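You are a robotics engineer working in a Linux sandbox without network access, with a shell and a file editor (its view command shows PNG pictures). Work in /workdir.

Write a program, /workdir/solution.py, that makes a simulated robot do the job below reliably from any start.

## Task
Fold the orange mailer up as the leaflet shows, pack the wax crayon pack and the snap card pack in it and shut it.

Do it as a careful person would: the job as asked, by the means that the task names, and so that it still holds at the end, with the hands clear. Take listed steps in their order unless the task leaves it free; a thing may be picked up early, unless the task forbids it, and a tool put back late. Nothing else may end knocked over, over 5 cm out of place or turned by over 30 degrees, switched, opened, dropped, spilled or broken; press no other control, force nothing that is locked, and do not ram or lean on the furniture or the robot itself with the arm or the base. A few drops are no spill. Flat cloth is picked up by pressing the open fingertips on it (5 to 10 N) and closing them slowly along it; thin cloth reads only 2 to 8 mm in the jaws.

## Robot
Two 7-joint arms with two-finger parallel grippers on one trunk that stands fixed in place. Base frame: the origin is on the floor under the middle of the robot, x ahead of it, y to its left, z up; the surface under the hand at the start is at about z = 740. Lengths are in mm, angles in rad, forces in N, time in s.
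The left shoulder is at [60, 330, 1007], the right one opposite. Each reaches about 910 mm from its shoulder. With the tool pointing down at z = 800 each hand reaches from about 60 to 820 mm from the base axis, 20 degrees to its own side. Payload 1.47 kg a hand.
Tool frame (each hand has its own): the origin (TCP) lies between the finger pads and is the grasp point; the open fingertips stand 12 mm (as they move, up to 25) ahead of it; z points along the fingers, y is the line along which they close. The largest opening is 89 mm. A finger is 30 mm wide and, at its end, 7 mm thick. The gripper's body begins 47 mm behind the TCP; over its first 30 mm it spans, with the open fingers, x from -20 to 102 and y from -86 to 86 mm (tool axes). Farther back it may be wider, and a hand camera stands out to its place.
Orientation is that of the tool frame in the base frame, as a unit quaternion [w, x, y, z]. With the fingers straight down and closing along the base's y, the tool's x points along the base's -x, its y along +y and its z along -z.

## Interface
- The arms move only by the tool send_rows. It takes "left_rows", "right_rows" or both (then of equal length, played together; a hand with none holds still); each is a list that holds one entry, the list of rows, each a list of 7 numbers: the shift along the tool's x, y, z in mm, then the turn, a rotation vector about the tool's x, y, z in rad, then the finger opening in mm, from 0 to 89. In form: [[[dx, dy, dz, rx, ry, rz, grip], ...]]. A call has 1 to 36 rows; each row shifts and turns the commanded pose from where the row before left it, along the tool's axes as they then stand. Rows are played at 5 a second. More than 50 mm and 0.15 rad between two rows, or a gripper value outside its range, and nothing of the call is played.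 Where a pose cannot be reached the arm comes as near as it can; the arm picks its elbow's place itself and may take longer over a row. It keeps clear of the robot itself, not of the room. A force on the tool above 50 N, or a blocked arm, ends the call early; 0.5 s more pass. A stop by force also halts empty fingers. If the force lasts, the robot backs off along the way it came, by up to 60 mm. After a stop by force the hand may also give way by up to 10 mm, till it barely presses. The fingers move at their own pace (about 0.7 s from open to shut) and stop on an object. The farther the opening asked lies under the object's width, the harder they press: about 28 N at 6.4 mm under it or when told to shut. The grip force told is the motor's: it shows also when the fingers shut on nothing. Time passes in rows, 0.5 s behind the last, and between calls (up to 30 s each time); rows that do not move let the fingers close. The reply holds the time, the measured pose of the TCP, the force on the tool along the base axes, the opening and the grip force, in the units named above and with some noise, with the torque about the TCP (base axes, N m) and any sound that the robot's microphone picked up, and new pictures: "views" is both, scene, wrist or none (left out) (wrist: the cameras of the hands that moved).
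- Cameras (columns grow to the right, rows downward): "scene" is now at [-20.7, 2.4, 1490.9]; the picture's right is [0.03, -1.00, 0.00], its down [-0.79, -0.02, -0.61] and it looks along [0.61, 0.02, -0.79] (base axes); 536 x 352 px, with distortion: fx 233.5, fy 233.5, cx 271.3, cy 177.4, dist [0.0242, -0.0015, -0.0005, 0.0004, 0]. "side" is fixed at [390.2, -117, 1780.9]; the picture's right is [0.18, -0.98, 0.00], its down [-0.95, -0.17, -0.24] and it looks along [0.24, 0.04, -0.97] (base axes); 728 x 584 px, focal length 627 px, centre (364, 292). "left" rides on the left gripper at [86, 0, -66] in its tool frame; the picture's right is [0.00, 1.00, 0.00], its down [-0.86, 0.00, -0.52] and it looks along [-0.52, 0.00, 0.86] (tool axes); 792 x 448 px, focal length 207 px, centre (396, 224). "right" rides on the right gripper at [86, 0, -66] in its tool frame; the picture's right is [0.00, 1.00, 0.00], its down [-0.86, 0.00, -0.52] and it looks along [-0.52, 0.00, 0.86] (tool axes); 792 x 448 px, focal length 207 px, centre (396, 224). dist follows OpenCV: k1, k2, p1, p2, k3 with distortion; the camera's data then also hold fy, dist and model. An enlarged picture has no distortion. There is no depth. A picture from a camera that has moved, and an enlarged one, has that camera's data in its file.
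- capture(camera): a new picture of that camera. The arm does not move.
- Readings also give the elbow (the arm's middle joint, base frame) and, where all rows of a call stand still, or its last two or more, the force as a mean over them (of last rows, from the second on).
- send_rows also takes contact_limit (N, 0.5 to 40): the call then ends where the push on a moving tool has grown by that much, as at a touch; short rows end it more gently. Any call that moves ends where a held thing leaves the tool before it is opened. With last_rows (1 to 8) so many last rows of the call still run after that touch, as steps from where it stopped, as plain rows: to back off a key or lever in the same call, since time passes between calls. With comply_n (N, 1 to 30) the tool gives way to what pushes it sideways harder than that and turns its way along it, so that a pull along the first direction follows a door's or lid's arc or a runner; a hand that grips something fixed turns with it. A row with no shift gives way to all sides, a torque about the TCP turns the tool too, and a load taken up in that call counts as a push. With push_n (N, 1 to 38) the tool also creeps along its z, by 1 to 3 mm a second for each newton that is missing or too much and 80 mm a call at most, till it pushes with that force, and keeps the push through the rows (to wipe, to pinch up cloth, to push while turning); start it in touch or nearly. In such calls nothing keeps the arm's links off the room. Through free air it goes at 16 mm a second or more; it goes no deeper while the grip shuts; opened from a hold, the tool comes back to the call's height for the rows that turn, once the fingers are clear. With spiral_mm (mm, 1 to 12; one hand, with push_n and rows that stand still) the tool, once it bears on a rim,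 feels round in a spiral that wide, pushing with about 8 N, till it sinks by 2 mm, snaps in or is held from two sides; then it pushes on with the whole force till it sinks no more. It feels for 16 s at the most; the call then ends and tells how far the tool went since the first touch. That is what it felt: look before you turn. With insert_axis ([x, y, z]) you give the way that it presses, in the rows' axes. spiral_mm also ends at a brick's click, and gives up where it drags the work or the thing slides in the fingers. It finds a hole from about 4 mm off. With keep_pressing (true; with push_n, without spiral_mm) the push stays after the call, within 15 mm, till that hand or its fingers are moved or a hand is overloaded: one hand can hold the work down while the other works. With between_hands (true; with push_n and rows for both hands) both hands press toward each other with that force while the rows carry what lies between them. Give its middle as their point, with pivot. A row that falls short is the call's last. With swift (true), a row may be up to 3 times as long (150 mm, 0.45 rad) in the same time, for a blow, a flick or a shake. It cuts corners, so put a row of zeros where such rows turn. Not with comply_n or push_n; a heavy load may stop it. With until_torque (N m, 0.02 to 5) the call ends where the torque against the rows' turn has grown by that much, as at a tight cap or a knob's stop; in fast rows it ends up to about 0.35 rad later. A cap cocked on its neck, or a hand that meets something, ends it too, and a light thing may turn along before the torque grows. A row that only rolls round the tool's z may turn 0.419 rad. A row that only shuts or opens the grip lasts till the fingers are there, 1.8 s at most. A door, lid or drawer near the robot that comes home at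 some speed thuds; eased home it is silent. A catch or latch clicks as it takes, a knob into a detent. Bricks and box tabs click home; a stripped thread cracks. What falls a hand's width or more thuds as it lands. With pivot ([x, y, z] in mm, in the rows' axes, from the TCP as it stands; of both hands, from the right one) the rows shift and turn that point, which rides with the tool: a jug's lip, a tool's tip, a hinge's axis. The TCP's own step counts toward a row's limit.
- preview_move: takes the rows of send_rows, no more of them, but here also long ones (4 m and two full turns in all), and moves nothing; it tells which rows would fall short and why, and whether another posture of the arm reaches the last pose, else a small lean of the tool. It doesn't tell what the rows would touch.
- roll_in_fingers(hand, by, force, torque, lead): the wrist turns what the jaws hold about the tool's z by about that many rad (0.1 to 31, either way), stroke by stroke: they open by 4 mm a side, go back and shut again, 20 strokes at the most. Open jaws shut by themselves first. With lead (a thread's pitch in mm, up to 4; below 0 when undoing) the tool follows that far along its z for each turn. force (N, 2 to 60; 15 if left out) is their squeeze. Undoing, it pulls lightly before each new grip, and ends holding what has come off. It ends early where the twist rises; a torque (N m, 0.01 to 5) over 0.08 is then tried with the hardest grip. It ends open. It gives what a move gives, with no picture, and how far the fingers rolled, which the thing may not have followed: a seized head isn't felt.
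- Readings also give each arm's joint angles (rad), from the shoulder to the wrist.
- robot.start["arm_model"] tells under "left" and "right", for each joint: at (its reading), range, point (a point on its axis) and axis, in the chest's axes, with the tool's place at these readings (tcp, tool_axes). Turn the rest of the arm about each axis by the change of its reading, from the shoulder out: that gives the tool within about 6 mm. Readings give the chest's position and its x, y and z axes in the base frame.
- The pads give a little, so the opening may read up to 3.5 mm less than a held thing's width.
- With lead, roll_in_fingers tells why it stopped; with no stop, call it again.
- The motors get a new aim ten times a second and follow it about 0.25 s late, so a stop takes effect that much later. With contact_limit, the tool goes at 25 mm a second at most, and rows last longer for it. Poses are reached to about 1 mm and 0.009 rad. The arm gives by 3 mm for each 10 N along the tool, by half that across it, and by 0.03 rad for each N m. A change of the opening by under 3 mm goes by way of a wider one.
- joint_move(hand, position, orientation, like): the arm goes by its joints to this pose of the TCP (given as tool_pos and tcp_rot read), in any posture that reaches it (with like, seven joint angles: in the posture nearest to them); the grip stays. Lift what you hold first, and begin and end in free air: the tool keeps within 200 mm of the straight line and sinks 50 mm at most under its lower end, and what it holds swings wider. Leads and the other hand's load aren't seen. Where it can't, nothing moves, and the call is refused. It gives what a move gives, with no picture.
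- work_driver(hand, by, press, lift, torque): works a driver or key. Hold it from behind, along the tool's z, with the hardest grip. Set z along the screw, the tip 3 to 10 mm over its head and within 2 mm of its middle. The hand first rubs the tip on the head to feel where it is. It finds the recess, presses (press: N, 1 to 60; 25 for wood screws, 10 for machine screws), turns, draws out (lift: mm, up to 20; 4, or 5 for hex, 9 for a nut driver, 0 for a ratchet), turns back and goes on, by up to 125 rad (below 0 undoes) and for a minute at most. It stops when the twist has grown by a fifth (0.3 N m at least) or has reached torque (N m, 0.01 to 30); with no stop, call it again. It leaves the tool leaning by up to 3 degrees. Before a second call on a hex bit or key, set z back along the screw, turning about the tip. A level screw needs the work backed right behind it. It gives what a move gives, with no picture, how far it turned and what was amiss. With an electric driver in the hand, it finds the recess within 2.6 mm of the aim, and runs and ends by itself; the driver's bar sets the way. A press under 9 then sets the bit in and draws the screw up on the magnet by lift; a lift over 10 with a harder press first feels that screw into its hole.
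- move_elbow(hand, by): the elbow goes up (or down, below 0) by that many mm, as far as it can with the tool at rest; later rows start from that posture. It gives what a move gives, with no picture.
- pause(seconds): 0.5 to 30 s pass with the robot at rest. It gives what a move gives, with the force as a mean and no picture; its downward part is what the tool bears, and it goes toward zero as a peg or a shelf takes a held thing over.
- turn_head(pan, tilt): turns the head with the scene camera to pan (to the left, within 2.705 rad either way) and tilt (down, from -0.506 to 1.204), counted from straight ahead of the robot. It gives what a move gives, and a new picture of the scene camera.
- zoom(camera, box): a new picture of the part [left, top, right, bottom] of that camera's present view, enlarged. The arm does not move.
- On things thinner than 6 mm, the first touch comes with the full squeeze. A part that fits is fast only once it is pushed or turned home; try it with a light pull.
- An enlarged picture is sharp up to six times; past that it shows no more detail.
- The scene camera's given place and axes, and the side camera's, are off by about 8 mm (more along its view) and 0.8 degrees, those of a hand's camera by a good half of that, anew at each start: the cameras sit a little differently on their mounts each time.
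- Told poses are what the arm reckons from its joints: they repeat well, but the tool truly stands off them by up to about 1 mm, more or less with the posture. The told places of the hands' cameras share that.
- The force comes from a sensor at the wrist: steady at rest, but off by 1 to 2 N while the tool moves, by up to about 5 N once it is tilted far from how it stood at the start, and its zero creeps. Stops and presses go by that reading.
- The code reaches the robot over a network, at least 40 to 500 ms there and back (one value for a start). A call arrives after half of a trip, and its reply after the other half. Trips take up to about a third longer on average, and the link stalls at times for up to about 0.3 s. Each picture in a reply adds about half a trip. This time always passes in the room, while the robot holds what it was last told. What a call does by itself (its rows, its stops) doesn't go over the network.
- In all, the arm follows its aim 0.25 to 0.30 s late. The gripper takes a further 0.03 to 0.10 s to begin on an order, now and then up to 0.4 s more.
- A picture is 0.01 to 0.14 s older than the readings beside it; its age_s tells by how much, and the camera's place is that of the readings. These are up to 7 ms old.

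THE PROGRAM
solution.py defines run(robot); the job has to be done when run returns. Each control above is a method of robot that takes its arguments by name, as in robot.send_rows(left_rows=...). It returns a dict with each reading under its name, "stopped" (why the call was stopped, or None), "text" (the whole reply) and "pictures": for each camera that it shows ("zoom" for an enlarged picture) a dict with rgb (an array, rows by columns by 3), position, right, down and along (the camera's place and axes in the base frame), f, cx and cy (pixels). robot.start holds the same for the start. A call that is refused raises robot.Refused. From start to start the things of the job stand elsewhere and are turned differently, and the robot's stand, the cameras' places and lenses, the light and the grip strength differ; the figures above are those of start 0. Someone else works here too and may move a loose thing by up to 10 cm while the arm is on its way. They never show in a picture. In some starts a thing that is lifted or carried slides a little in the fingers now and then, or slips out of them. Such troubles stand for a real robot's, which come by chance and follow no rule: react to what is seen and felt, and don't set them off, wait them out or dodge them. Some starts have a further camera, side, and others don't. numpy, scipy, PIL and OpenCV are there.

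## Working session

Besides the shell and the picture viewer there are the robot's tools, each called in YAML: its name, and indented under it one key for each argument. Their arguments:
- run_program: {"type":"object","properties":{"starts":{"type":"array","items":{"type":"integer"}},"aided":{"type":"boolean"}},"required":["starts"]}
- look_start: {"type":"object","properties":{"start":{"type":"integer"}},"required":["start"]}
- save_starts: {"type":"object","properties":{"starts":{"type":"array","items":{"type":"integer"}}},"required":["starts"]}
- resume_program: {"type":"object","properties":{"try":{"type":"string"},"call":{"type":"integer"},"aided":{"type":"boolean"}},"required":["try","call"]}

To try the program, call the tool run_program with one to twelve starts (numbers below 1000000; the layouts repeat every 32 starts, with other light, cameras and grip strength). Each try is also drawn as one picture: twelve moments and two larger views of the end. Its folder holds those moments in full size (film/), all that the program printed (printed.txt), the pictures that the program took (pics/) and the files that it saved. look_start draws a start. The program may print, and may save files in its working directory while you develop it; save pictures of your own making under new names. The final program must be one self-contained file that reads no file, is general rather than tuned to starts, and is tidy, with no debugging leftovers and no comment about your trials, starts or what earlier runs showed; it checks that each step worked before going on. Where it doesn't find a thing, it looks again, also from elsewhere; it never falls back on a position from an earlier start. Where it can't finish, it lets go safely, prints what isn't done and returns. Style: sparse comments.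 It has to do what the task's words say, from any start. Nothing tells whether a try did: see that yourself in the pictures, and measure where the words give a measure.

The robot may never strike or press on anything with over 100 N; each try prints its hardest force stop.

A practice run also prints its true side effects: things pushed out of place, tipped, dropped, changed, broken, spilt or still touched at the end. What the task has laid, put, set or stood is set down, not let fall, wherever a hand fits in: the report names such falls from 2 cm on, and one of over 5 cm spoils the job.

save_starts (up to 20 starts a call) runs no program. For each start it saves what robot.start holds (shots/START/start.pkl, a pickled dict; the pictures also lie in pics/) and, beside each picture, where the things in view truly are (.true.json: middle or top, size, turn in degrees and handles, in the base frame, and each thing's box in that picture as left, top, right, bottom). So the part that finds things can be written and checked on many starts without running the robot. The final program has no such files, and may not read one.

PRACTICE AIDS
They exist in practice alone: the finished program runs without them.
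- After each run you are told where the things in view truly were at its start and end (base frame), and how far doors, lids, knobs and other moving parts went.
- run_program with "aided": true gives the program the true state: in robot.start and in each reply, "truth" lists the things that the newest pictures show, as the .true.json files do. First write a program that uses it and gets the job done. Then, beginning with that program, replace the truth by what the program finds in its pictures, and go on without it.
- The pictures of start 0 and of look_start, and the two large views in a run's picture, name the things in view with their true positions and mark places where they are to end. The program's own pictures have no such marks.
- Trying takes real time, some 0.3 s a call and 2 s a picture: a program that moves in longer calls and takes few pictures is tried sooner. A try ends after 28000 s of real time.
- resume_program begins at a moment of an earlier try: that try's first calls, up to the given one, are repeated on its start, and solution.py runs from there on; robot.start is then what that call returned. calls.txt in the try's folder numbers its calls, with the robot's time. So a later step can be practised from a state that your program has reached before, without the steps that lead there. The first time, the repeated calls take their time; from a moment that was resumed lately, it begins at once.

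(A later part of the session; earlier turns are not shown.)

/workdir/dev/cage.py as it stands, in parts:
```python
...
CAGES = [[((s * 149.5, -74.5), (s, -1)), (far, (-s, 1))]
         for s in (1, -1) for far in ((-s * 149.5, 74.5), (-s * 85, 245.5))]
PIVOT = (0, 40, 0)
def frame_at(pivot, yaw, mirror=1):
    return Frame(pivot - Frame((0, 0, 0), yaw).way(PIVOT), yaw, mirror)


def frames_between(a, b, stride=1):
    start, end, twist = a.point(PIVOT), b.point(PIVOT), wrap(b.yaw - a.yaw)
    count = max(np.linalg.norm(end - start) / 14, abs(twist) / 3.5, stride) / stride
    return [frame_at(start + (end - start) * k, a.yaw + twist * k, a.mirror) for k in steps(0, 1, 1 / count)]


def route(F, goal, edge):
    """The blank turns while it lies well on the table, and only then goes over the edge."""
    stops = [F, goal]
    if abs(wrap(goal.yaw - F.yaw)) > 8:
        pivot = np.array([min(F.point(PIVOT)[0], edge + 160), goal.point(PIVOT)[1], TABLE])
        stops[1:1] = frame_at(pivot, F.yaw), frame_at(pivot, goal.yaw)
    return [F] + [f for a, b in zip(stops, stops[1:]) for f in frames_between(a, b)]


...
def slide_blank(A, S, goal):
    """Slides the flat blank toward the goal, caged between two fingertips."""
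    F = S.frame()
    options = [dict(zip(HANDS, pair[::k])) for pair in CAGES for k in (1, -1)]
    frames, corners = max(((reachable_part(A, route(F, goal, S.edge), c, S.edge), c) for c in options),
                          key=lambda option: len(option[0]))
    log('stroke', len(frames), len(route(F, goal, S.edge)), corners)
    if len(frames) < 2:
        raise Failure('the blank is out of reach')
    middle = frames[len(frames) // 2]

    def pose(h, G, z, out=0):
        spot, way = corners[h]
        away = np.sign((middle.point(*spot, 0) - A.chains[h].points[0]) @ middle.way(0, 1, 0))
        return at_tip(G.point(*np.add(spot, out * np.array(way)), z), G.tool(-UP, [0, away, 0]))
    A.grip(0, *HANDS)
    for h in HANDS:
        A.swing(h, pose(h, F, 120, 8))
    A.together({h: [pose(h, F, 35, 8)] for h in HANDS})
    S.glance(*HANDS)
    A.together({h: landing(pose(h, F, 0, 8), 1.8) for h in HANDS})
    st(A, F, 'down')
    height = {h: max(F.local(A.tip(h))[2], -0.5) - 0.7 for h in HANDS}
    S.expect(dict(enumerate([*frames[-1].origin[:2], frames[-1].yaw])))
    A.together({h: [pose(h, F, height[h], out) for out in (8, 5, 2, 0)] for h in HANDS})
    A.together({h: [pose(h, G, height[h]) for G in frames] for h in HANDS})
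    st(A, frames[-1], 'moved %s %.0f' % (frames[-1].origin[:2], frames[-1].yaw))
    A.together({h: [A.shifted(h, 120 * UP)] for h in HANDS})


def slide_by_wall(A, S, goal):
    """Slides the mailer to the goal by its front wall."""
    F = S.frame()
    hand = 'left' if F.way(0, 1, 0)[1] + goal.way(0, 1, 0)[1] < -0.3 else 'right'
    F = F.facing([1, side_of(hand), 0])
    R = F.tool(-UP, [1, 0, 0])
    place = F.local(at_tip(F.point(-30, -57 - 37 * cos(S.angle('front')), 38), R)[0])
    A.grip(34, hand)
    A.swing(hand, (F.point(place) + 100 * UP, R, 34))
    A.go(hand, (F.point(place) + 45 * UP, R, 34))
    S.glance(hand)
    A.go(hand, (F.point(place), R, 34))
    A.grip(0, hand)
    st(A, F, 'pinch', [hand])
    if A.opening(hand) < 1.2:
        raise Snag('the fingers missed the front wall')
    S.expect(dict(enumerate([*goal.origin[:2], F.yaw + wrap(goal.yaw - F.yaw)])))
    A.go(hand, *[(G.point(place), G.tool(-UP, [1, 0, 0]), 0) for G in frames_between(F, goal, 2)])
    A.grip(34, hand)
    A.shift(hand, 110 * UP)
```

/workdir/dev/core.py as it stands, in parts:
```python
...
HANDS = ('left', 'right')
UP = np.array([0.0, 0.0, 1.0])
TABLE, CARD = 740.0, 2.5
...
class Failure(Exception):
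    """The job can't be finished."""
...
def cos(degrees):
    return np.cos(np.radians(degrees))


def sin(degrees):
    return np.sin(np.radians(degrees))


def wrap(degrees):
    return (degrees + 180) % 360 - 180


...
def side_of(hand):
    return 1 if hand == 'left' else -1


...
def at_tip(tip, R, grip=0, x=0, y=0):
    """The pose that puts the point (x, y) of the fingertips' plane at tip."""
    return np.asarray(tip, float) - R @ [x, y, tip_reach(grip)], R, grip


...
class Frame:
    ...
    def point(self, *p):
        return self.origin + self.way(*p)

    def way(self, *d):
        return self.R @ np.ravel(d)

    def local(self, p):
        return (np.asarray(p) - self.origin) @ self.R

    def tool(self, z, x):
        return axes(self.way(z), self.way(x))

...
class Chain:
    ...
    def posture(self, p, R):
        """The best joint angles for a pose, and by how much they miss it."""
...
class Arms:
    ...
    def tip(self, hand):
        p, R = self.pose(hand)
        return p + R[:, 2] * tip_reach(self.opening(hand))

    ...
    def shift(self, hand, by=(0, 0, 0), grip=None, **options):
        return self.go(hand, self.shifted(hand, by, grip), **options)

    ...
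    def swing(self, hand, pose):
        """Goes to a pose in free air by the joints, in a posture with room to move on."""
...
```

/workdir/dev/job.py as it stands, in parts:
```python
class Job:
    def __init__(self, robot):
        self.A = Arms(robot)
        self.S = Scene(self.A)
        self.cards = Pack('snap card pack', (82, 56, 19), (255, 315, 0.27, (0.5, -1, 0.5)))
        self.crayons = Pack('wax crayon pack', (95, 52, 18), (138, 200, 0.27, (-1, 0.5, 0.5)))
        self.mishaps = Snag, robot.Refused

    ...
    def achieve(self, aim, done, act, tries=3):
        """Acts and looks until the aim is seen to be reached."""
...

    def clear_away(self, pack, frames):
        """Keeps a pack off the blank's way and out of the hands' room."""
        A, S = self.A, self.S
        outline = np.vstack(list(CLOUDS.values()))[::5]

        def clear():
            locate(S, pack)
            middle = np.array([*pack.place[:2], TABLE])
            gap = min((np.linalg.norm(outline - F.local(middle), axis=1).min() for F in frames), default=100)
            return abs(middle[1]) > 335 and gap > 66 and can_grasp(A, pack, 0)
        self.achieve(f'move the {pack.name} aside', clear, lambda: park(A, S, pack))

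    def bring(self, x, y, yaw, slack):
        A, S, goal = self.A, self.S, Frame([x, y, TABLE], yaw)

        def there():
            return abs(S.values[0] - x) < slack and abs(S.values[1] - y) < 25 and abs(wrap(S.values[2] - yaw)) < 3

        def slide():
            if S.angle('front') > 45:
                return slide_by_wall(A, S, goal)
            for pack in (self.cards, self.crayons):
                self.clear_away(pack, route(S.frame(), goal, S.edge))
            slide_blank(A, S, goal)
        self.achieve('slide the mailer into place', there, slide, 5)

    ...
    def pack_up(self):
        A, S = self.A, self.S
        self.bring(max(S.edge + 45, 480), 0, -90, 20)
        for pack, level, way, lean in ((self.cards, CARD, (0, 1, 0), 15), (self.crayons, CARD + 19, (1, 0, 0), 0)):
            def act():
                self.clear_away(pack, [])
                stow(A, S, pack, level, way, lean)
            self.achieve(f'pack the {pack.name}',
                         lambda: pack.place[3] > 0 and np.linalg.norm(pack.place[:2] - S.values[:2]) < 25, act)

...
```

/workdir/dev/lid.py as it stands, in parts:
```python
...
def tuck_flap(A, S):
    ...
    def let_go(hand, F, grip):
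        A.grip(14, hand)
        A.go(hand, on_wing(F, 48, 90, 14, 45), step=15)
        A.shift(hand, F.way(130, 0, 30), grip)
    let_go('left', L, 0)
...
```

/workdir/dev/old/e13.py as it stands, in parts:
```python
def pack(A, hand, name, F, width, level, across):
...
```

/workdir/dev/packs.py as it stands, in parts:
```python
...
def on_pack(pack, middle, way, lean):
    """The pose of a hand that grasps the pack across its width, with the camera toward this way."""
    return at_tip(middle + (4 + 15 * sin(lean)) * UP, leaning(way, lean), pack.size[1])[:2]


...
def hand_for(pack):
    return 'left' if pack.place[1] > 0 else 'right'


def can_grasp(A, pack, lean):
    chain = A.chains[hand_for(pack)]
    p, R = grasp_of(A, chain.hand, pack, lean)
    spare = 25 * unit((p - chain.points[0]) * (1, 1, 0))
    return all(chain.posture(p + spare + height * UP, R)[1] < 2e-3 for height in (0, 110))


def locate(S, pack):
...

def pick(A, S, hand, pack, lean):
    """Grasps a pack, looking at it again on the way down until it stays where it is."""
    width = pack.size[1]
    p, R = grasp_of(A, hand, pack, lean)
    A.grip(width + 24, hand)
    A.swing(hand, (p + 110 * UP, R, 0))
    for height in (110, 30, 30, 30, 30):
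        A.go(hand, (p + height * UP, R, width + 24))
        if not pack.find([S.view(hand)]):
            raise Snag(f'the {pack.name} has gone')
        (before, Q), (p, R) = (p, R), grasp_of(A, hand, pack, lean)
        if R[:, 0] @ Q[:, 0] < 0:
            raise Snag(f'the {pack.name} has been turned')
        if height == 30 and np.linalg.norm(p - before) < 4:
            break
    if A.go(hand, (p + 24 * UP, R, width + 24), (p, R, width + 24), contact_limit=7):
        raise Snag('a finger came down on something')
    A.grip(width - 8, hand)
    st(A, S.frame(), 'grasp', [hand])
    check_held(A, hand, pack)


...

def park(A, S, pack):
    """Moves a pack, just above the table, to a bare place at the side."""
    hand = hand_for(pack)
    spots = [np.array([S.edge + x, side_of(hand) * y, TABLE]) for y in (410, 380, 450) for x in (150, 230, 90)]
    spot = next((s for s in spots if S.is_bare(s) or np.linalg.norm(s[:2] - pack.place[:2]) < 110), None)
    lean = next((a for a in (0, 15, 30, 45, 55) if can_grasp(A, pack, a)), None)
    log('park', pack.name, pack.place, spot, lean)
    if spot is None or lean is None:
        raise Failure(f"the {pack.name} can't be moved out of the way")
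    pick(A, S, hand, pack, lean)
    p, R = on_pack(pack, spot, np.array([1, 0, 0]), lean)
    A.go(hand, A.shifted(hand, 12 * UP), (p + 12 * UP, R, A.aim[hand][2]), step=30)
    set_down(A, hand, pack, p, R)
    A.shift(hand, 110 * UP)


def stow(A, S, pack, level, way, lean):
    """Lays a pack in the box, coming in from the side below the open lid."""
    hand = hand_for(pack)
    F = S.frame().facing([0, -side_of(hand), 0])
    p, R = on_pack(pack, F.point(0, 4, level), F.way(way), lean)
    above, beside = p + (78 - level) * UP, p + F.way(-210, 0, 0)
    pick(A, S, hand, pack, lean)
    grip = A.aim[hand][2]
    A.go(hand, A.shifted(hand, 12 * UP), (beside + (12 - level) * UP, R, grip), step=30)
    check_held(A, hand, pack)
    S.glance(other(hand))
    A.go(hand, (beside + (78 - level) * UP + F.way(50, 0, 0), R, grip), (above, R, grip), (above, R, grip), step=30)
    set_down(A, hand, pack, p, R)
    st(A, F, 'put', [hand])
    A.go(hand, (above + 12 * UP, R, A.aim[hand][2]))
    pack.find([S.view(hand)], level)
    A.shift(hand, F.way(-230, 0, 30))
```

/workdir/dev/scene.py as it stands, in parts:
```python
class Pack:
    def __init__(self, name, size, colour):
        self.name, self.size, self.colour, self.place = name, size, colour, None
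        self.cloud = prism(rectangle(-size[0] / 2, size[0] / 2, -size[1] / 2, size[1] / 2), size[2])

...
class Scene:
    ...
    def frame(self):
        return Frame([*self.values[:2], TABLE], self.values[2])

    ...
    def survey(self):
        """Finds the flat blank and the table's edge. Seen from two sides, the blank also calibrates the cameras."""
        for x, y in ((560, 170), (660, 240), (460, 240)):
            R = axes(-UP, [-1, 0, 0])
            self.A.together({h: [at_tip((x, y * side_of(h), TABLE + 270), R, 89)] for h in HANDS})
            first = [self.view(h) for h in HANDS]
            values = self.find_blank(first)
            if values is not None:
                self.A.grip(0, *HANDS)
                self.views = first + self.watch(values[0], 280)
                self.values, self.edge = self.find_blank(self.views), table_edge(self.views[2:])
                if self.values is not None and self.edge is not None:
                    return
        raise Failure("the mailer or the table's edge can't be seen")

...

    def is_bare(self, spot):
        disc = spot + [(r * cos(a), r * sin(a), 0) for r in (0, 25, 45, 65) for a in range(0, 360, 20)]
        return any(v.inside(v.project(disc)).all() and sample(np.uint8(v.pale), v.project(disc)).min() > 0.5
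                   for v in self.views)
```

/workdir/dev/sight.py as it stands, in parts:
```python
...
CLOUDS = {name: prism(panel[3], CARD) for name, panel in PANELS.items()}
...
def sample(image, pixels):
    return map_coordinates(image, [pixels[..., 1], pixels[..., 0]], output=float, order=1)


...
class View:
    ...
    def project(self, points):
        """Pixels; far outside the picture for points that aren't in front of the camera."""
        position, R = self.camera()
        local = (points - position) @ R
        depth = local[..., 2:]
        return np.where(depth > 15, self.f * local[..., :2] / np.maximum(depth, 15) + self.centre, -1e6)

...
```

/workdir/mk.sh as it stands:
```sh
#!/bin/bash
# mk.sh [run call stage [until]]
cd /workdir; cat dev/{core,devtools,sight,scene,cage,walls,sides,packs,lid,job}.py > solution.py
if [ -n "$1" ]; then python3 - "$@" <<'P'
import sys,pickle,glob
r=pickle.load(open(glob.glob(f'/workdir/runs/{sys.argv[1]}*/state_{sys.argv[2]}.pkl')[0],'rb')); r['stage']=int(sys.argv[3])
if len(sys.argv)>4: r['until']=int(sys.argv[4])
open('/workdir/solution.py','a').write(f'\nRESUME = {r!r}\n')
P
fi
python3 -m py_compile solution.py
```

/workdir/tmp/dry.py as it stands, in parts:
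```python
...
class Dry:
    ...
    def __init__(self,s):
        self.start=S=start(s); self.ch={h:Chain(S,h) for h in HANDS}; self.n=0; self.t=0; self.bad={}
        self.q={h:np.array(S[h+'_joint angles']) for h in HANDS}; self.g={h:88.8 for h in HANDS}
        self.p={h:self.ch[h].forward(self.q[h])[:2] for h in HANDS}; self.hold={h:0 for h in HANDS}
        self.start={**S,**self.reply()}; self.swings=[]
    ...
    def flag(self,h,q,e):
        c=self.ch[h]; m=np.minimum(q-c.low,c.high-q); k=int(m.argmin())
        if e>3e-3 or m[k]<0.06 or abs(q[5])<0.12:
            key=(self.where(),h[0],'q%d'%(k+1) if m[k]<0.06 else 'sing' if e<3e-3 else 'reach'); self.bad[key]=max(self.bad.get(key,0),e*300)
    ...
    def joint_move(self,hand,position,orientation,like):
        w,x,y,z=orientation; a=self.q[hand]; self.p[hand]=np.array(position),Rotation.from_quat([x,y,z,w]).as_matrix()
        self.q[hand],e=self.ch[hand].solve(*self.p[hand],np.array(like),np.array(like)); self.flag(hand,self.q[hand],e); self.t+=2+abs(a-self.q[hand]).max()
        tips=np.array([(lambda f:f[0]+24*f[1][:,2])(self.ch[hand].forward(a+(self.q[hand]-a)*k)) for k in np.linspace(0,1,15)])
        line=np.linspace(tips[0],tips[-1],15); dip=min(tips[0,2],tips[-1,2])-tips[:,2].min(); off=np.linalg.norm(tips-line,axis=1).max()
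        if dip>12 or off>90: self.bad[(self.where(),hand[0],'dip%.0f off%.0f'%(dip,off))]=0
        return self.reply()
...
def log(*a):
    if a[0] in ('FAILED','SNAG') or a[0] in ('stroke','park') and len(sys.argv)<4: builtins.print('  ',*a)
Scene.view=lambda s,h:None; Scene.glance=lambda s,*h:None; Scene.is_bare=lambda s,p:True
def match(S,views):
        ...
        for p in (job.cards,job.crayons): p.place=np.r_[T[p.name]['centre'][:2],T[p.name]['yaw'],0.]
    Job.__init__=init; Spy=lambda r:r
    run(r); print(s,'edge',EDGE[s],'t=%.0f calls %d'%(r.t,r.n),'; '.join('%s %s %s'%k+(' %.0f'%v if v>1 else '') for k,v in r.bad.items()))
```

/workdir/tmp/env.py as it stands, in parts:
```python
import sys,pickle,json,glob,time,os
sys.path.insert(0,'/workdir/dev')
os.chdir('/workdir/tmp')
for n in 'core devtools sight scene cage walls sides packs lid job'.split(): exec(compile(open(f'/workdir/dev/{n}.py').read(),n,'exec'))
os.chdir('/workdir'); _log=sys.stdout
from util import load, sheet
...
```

```bash
cd /workdir; python3 - <<'E'
s=open('dev/cage.py').read()
a=s.index('def route('); b=s.index('def slide_by_wall')
s=s[:a]+'''def routes(F, goal, edge):
    """The blank turns while it lies well on the table, and only then goes over the edge."""
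    ways = [[F, goal]]
    if abs(wrap(goal.yaw - F.yaw)) > 8:
        (x, y, _), end = F.point(PIVOT), goal.point(PIVOT)[1]
        x = np.clip(x, edge + 110, edge + 160)
        ways = [[F, frame_at(np.array([x, first, TABLE]), F.yaw), frame_at(np.array([x, end, TABLE]), goal.yaw), goal]
                for first in (end, y)]
    return [[F] + [f for a, b in zip(stops, stops[1:]) for f in frames_between(a, b)] for stops in ways]


def reachable_part(A, frames, corners, leans, edge):
    off = {h: False for h in HANDS}
    for i, F in enumerate(frames):
        tips = {h: F.point(*corners[h][0], 0) for h in HANDS}
        for h in HANDS:
            wrist = tips[h] - F.way(230 * sin(leans[h]) * corners[h][1][0], 0, 0)
            reach = np.linalg.norm((wrist - A.chains[h].points[0])[:2])
            if not 230 < reach < 695 or (off[h] and tips[h][0] > edge - 8):
                return frames[:i]
            off[h] |= tips[h][0] < edge - 12
        if tips['left'][1] - tips['right'][1] < 125 + 4 * sum(leans.values()):
            return frames[:i]
    return frames


def plan_stroke(A, S, goal):
    """The frames, corners and leans of the stroke that leaves the least of the way to the goal."""
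    options = []
    for frames in routes(S.frame(), goal, S.edge):
        for corners in [dict(zip(HANDS, pair[::k])) for pair in CAGES for k in (1, -1)]:
            for leans in [dict(zip(HANDS, pair)) for pair in ((0, 0), (0, 25), (25, 0))]:
                part = reachable_part(A, frames, corners, leans, S.edge)
                if len(part) > 1:
                    options.append((1 - len(part) / len(frames) + 0.01 * sum(leans.values()), part, corners, leans))
    if not options:
        raise Failure('the blank is out of reach')
    return min(options, key=lambda option: option[0])[1:]


def slide_blank(A, S, frames, corners, leans):
    """Slides the flat blank through the frames, caged between two fingertips."""
    F, middle = frames[0], frames[len(frames) // 2]
    log('stroke', len(frames), [c[0] for c in corners.values()], *leans.values())

    def pose(h, G, z, out=0):
        (spot, way), lean = corners[h], leans[h]
        away = np.sign((middle.point(*spot, 0) - A.chains[h].points[0]) @ middle.way(0, 1, 0))
        R = G.tool([way[0] * sin(lean), 0, -cos(lean)], [0, away, 0])
        return at_tip(G.point(*np.add(spot, out * np.array(way)), z + 6 * sin(lean)), R)
'''+s[s.index("    A.grip(0, *HANDS)\n    for h in HANDS:\n        A.swing(h, pose(h, F, 120, 8))"):]
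s=s.replace("height = {h: max(F.local(A.tip(h))[2], -0.5) - 0.7 for h in HANDS}","height = {h: max(A.tip(h)[2] - TABLE - 6 * sin(leans[h]), -0.5) - 0.7 for h in HANDS}")
open('dev/cage.py','w').write(s)
s=open('dev/job.py').read()
s=s.replace('''            for pack in (self.cards, self.crayons):
                self.clear_away(pack, route(S.frame(), goal, S.edge))
            slide_blank(A, S, goal)
''','''            for pack in (self.cards, self.crayons):
                self.clear_away(pack, plan_stroke(A, S, goal)[0])
            slide_blank(A, S, *plan_stroke(A, S, goal))
''')
s=s.replace("return abs(middle[1]) > 335 and gap > 66 and can_grasp(A, pack, 0)","return abs(middle[1]) > 335 and gap > 66 and can_grasp(A, pack, pack.lean)")
s=s.replace("(255, 315, 0.27, (0.5, -1, 0.5)))","(255, 315, 0.27, (0.5, -1, 0.5)), 15)").replace("(138, 200, 0.27, (-1, 0.5, 0.5)))","(138, 200, 0.27, (-1, 0.5, 0.5)), 0)")
s=s.replace("for pack, level, way, lean in ((self.cards, CARD, (0, 1, 0), 15), (self.crayons, CARD + 19, (1, 0, 0), 0)):","for pack, level, way in ((self.cards, CARD, (0, 1, 0)), (self.crayons, CARD + 19, (1, 0, 0))):").replace("level, way, lean)","level, way)")
open('dev/job.py','w').write(s)
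s=open('dev/scene.py').read()
s=s.replace('''    def __init__(self, name, size, colour):
        self.name, self.size, self.colour, self.place = name, size, colour, None''','''    def __init__(self, name, size, colour, lean):
        self.name, self.size, self.colour, self.lean, self.place = name, size, colour, lean, None''')
open('dev/scene.py','w').write(s)
s=open('dev/packs.py').read()
s=s.replace("(4 + 15 * sin(lean))","(4 + 15 * abs(sin(lean)))")
s=s.replace("    return all(chain.posture(p + spare + height * UP, R)[1] < 2e-3 for height in (0, 110))","    found = [chain.posture(p + spare + height * UP, R) for height in (0, 110)]\n    return all(miss < 2e-3 and joints[5] > 0.25 for joints, miss in found)")
s=s.replace("spots = [np.array([S.edge + x, side_of(hand) * y, TABLE]) for y in (410, 380, 450) for x in (150, 230, 90)]","spots = [np.array([max(S.edge + 130, 590) + x, side_of(hand) * y, TABLE]) for y in (410, 380, 450) for x in (0, 60, -40)]")
s=s.replace("for a in (0, 15, 30, 45, 55)","for a in (0, -15, 15, 30, 45, 55)")
s=s.replace("def stow(A, S, pack, level, way, lean):","def stow(A, S, pack, level, way):").replace("F.way(way), lean)","F.way(way), pack.lean)").replace('''    pick(A, S, hand, pack, lean)
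    grip =''','''    pick(A, S, hand, pack, pack.lean)
    grip =''')
open('dev/packs.py','w').write(s)
s=open('dev/lid.py').read()
s=s.replace("A.shift(hand, F.way(130, 0, 30), grip)","A.shift(hand, F.way(130, 0, 70), grip)")
open('dev/lid.py','w').write(s)
E
sed -i "s/ and len(sys.argv)<4: builtins.print('  ',\*a)/: builtins.print('  ',*a)/; s/Spy=lambda r:r/Spy=lambda r:r; print=lambda *a:None/; s/run(r); print(/run(r); builtins.print(/; s/if dip>12 or off>90:/if (dip>25 or off>120) and 'flap' not in self.where():/; s/        if e>3e-3 or m\[k\]<0.06 or abs(q\[5\])<0.12:/        if (e>3e-3 or m[k]<0.06 or abs(q[5])<0.12) and 'survey' not in self.where():/" tmp/dry.py
(python3 tmp/dry.py $(seq 0 15) > tmp/d1.txt 2>&1 &  python3 tmp/dry.py $(seq 16 31) > tmp/d2.txt 2>&1; wait); cat tmp/d1.txt tmp/d2.txt | sed 's/ pack \[/ [/; s/park wax crayon/pW/; s/park snap card/pS/; s/  */ /g; s/\. / /g' | awk '{printf "%s", $0; if ($2=="edge") print ""}' | cut -c1-420
```

```text
 pW [614 295 163 0.] [590 410 740.] 0 stroke 35 [(-149.5, -74.5), (149.5, 74.5)] 0 00 edge 360 t=577 calls 256 
 pS [ 659 -326 -93 0.] [ 590 -410 740.] 0 pW [678 301 49 0.] [590 410 740.] 0 stroke 32 [(-149.5, 74.5), (149.5, -74.5)] 0 01 edge 360 t=603 calls 269 watch:91 l dip0 off156; watch:91 r dip69 off80
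 pS [ 474 -289 25 0.] [ 590 -410 740.] 0 pW [682 290 33 0.] [590 410 740.] 0 stroke 41 [(-149.5, 74.5), (149.5, -74.5)] 0 02 edge 360 t=602 calls 270 
 pS [ 508 -317 -172 0.] [ 590 -410 740.] 0 stroke 37 [(149.5, 74.5), (-149.5, -74.5)] 0 03 edge 310 t=582 calls 257 watch:91 r dip0 off158
 pW [523 321 -63 0.] [590 410 740.] 0 stroke 27 [(-149.5, -74.5), (149.5, 74.5)] 0 04 edge 310 t=577 calls 256 
 pS [ 484 -333 54 0.] [ 590 -410 740.] 0 pW [ 598 345 -144 0.] [590 410 740.] 0 stroke 37 [(-149.5, -74.5), (149.5, 74.5)] 0 05 edge 410 t=599 calls 270 
 pS [ 590 -295 88 0.] [ 590 -410 740.] 0 stroke 30 [(149.5, -74.5), (-149.5, 74.5)] 0 06 edge 310 t=580 calls 256 
 stroke 30 [(-149.5, 74.5), (149.5, -74.5)] 0 07 edge 410 t=551 calls 242 
 pS [ 648 -164 88 0.] [ 590 -410 740.] 0 stroke 45 [(-149.5, 74.5), (149.5, -74.5)] 0 08 edge 410 t=580 calls 257 watch:91 l dip0 off126
 pS [ 638 -317 141 0.] [ 590 -410 740.] 0 stroke 36 [(-149.5, -74.5), (149.5, 74.5)] 0 09 edge 360 t=579 calls 256 
 pS [ 721 -202 -22 0.] [ 590 -410 740.] 0 stroke 32 [(-149.5, -74.5), (149.5, 74.5)] 0 010 edge 360 t=579 calls 256 watch:91 l dip0 off154; watch:91 r dip68 off80
 pS [ 460 -174 -143 0.] [ 590 -410 740.] 0 stroke 29 [(-149.5, 74.5), (149.5, -74.5)] 0 011 edge 360 t=578 calls 256 
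 pS [ 594 -278 143 0.] [ 590 -410 740.] 0 pW [ 595 227 -168 0.] [590 410 740.] 0 stroke 33 [(-149.5, -74.5), (149.5, 74.5)] 0 012 edge 310 t=603 calls 269 watch:91 l dip61 off74
 pS [ 551 -202 -117 0.] [ 590 -410 740.] 0 stroke 45 [(-149.5, 74.5), (149.5, -74.5)] 0 013 edge 410 t=581 calls 257 watch:91 l dip0 off169
 pS [698 -98 90 0.] [ 590 -410 740.] 0 stroke 41 [(-149.5, 74.5), (149.5, -74.5)] 0 014 edge 410 t=584 calls 257 watch:91 l dip0 off173
 pS [ 693 -278 -16 0.] [ 590 -410 740.] 0 pW [ 735 240 -114 0.] [590 410 740.] 0 stroke 34 [(-149.5, -74.5), (149.5, 74.5)] 0 015 edge 410 t=601 calls 269 watch:91 l dip0 off163; watch:91 r dip68 off78
 pS [ 570 -372 159 0.] [ 590 -410 740.] 0 stroke 38 [(-149.5, -74.5), (149.5, 74.5)] 0 016 edge 360 t=581 calls 257 
 pS [ 650 -252 -176 0.] [ 590 -410 740.] 0 stroke 32 [(-149.5, -74.5), (149.5, 74.5)] 0 017 edge 410 t=576 calls 256 
 pS [ 558 -324 -45 0.] [ 590 -410 740.] 0 pW [ 543 315 -140 0.] [590 410 740.] 0 stroke 24 [(-149.5, -74.5), (149.5, 74.5)] 0 018 edge 310 t=598 calls 269 
 pS [ 596 -315 -110 0.] [ 590 -410 740.] 0 stroke 20 [(149.5, -74.5), (-149.5, 74.5)] 0 019 edge 360 t=576 calls 256 watch:91 r dip44 off61
 pS [ 576 -232 30 0.] [ 590 -410 740.] 0 pW [664 316 6 0.] [590 410 740.] 0 pW [590 410 0 0.] [590 410 740.] 0 pW [590 410 0 0.] [590 410 740.] 0 FAILED failed to move the wax crayon pack aside20 edge 360 t=98 calls 57 watch:91 l dip0 off175; watch:91 r dip0 off176
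 pS [ 584 -147 -88 0.] [ 590 -410 740.] 0 stroke 42 [(149.5, -74.5), (-85, 245.5)] 0 021 edge 410 t=583 calls 257 watch:91 l dip0 off233; watch:91 r dip0 off234
 pS [ 450 -220 -165 0.] [ 590 -410 740.] 0 stroke 30 [(149.5, 74.5), (-149.5, -74.5)] 0 022 edge 360 t=578 calls 256 
 pS [ 439 -223 87 0.] [ 590 -410 740.] 0 stroke 27 [(-149.5, -74.5), (149.5, 74.5)] 0 023 edge 360 t=574 calls 256 
 pS [ 845 -157 58 0.] [ 640 -410 740.] 45 stroke 23 [(149.5, -74.5), (-149.5, 74.5)] 0 25 stroke 12 [(149.5, -74.5), (-85, 245.5)] 0 024 edge 510 t=599 calls 265 watch:91 l dip0 off234; watch:91 r dip0 off233; park:85 r sing; tuck_wings:58 l sing; tuck_wings:58 r sing
 pS [ 604 -292 -69 0.] [ 590 -410 740.] 0 stroke 40 [(-149.5, 74.5), (149.5, -74.5)] 0 025 edge 360 t=581 calls 257 
 pS [ 568 -270 39 0.] [ 590 -410 740.] 0 stroke 33 [(-149.5, 74.5), (149.5, -74.5)] 0 026 edge 310 t=577 calls 256 
 pW [566 298 -73 0.] [590 410 740.] 0 stroke 31 [(-149.5, 74.5), (149.5, -74.5)] 0 027 edge 410 t=578 calls 256 watch:91 l dip0 off131; watch:91 r dip68 off78
 pS [ 641 -267 90 0.] [ 590 -410 740.] 0 pW [401 269 178 0.] [590 410 740.] 0 stroke 26 [(-149.5, -74.5), (149.5, 74.5)] 0 028 edge 310 t=600 calls 269 
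 pS [ 537 -213 2 0.] [ 590 -410 740.] 0 stroke 35 [(149.5, -74.5), (-149.5, 74.5)] 0 029 edge 310 t=580 calls 256 watch:91 l dip0 off154
 pW [491 311 -16 0.] [590 410 740.] 0 stroke 32 [(-149.5, 74.5), (149.5, -74.5)] 0 030 edge 360 t=578 calls 256 
 pS [ 514 -201 160 0.] [ 590 -410 740.] 0 stroke 29 [(-149.5, 74.5), (149.5, -74.5)] 0 031 edge 360 t=576 calls 256 watch:91 l dip0 off177
```

```bash
cd /workdir; python3 - <<'E'
s=open('dev/job.py').read()
a=s.index('    def clear_away'); b=s.index('    def bring')
s=s[:a]+'''    def clear_away(self, pack, frames):
        """Keeps a pack off the blank's way and out of the hands' room."""
        A, S = self.A, self.S

        def clear():
            locate(S, pack)
            return is_aside(pack.place, frames) and can_grasp(A, pack, pack.lean)
        self.achieve(f'move the {pack.name} aside', clear, lambda: park(A, S, pack, frames))

'''+s[b:]
open('dev/job.py','w').write(s)
s=open('dev/packs.py').read()
a=s.index('def park('); b=s.index("    lean = next(")
s=s[:a]+'''def is_aside(place, frames, room=66):
    outline, middle = np.vstack(list(CLOUDS.values()))[::5], (*place[:2], TABLE)
    return abs(place[1]) > 335 and all(np.linalg.norm(outline - F.local(middle), axis=1).min() > room for F in frames)


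def park(A, S, pack, frames):
    """Moves a pack, just above the table, to a bare place at the side."""
    hand = hand_for(pack)
    spots = [np.array([max(S.edge + 130, 590) + x, side_of(hand) * y, TABLE])
             for y in (410, 380, 450, 490) for x in (0, 60, -40)]
    spot = next((s for s in spots if is_aside(s, frames, 76) and S.is_bare(s, pack)), None)
'''+s[b:]
open('dev/packs.py','w').write(s)
s=open('dev/scene.py').read()
a=s.index('    def is_bare')
s=s[:a]+'''    def is_bare(self, spot, pack):
        """Whether there is only table, or this pack, around a spot."""
        disc = spot + [(r * cos(a), r * sin(a), 0) for r in (0, 25, 45, 62) for a in range(0, 360, 20)]
        bare = np.linalg.norm(disc[:, :2] - pack.place[:2], axis=1) < 72
        for view in self.views:
            bare |= sample(np.uint8(view.pale), view.project(disc)) > 0.5
        return bare.all()
'''
open('dev/scene.py','w').write(s)
E
sed -i 's/Scene.is_bare=lambda s,p:True/Scene.is_bare=lambda s,p,k:True/' tmp/dry.py; python3 tmp/dry.py 20; ./mk.sh
```

```text
   park snap card pack [ 576. -232.   30.    0.] [ 590. -410.  740.] 0
   park wax crayon pack [664. 316.   6.   0.] [650. 410. 740.] 0
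   stroke 30 [(149.5, 74.5), (-149.5, -74.5)] 0 0
20 edge 360 t=599 calls 269 watch:91 l dip0 off175; watch:91 r dip0 off176
```

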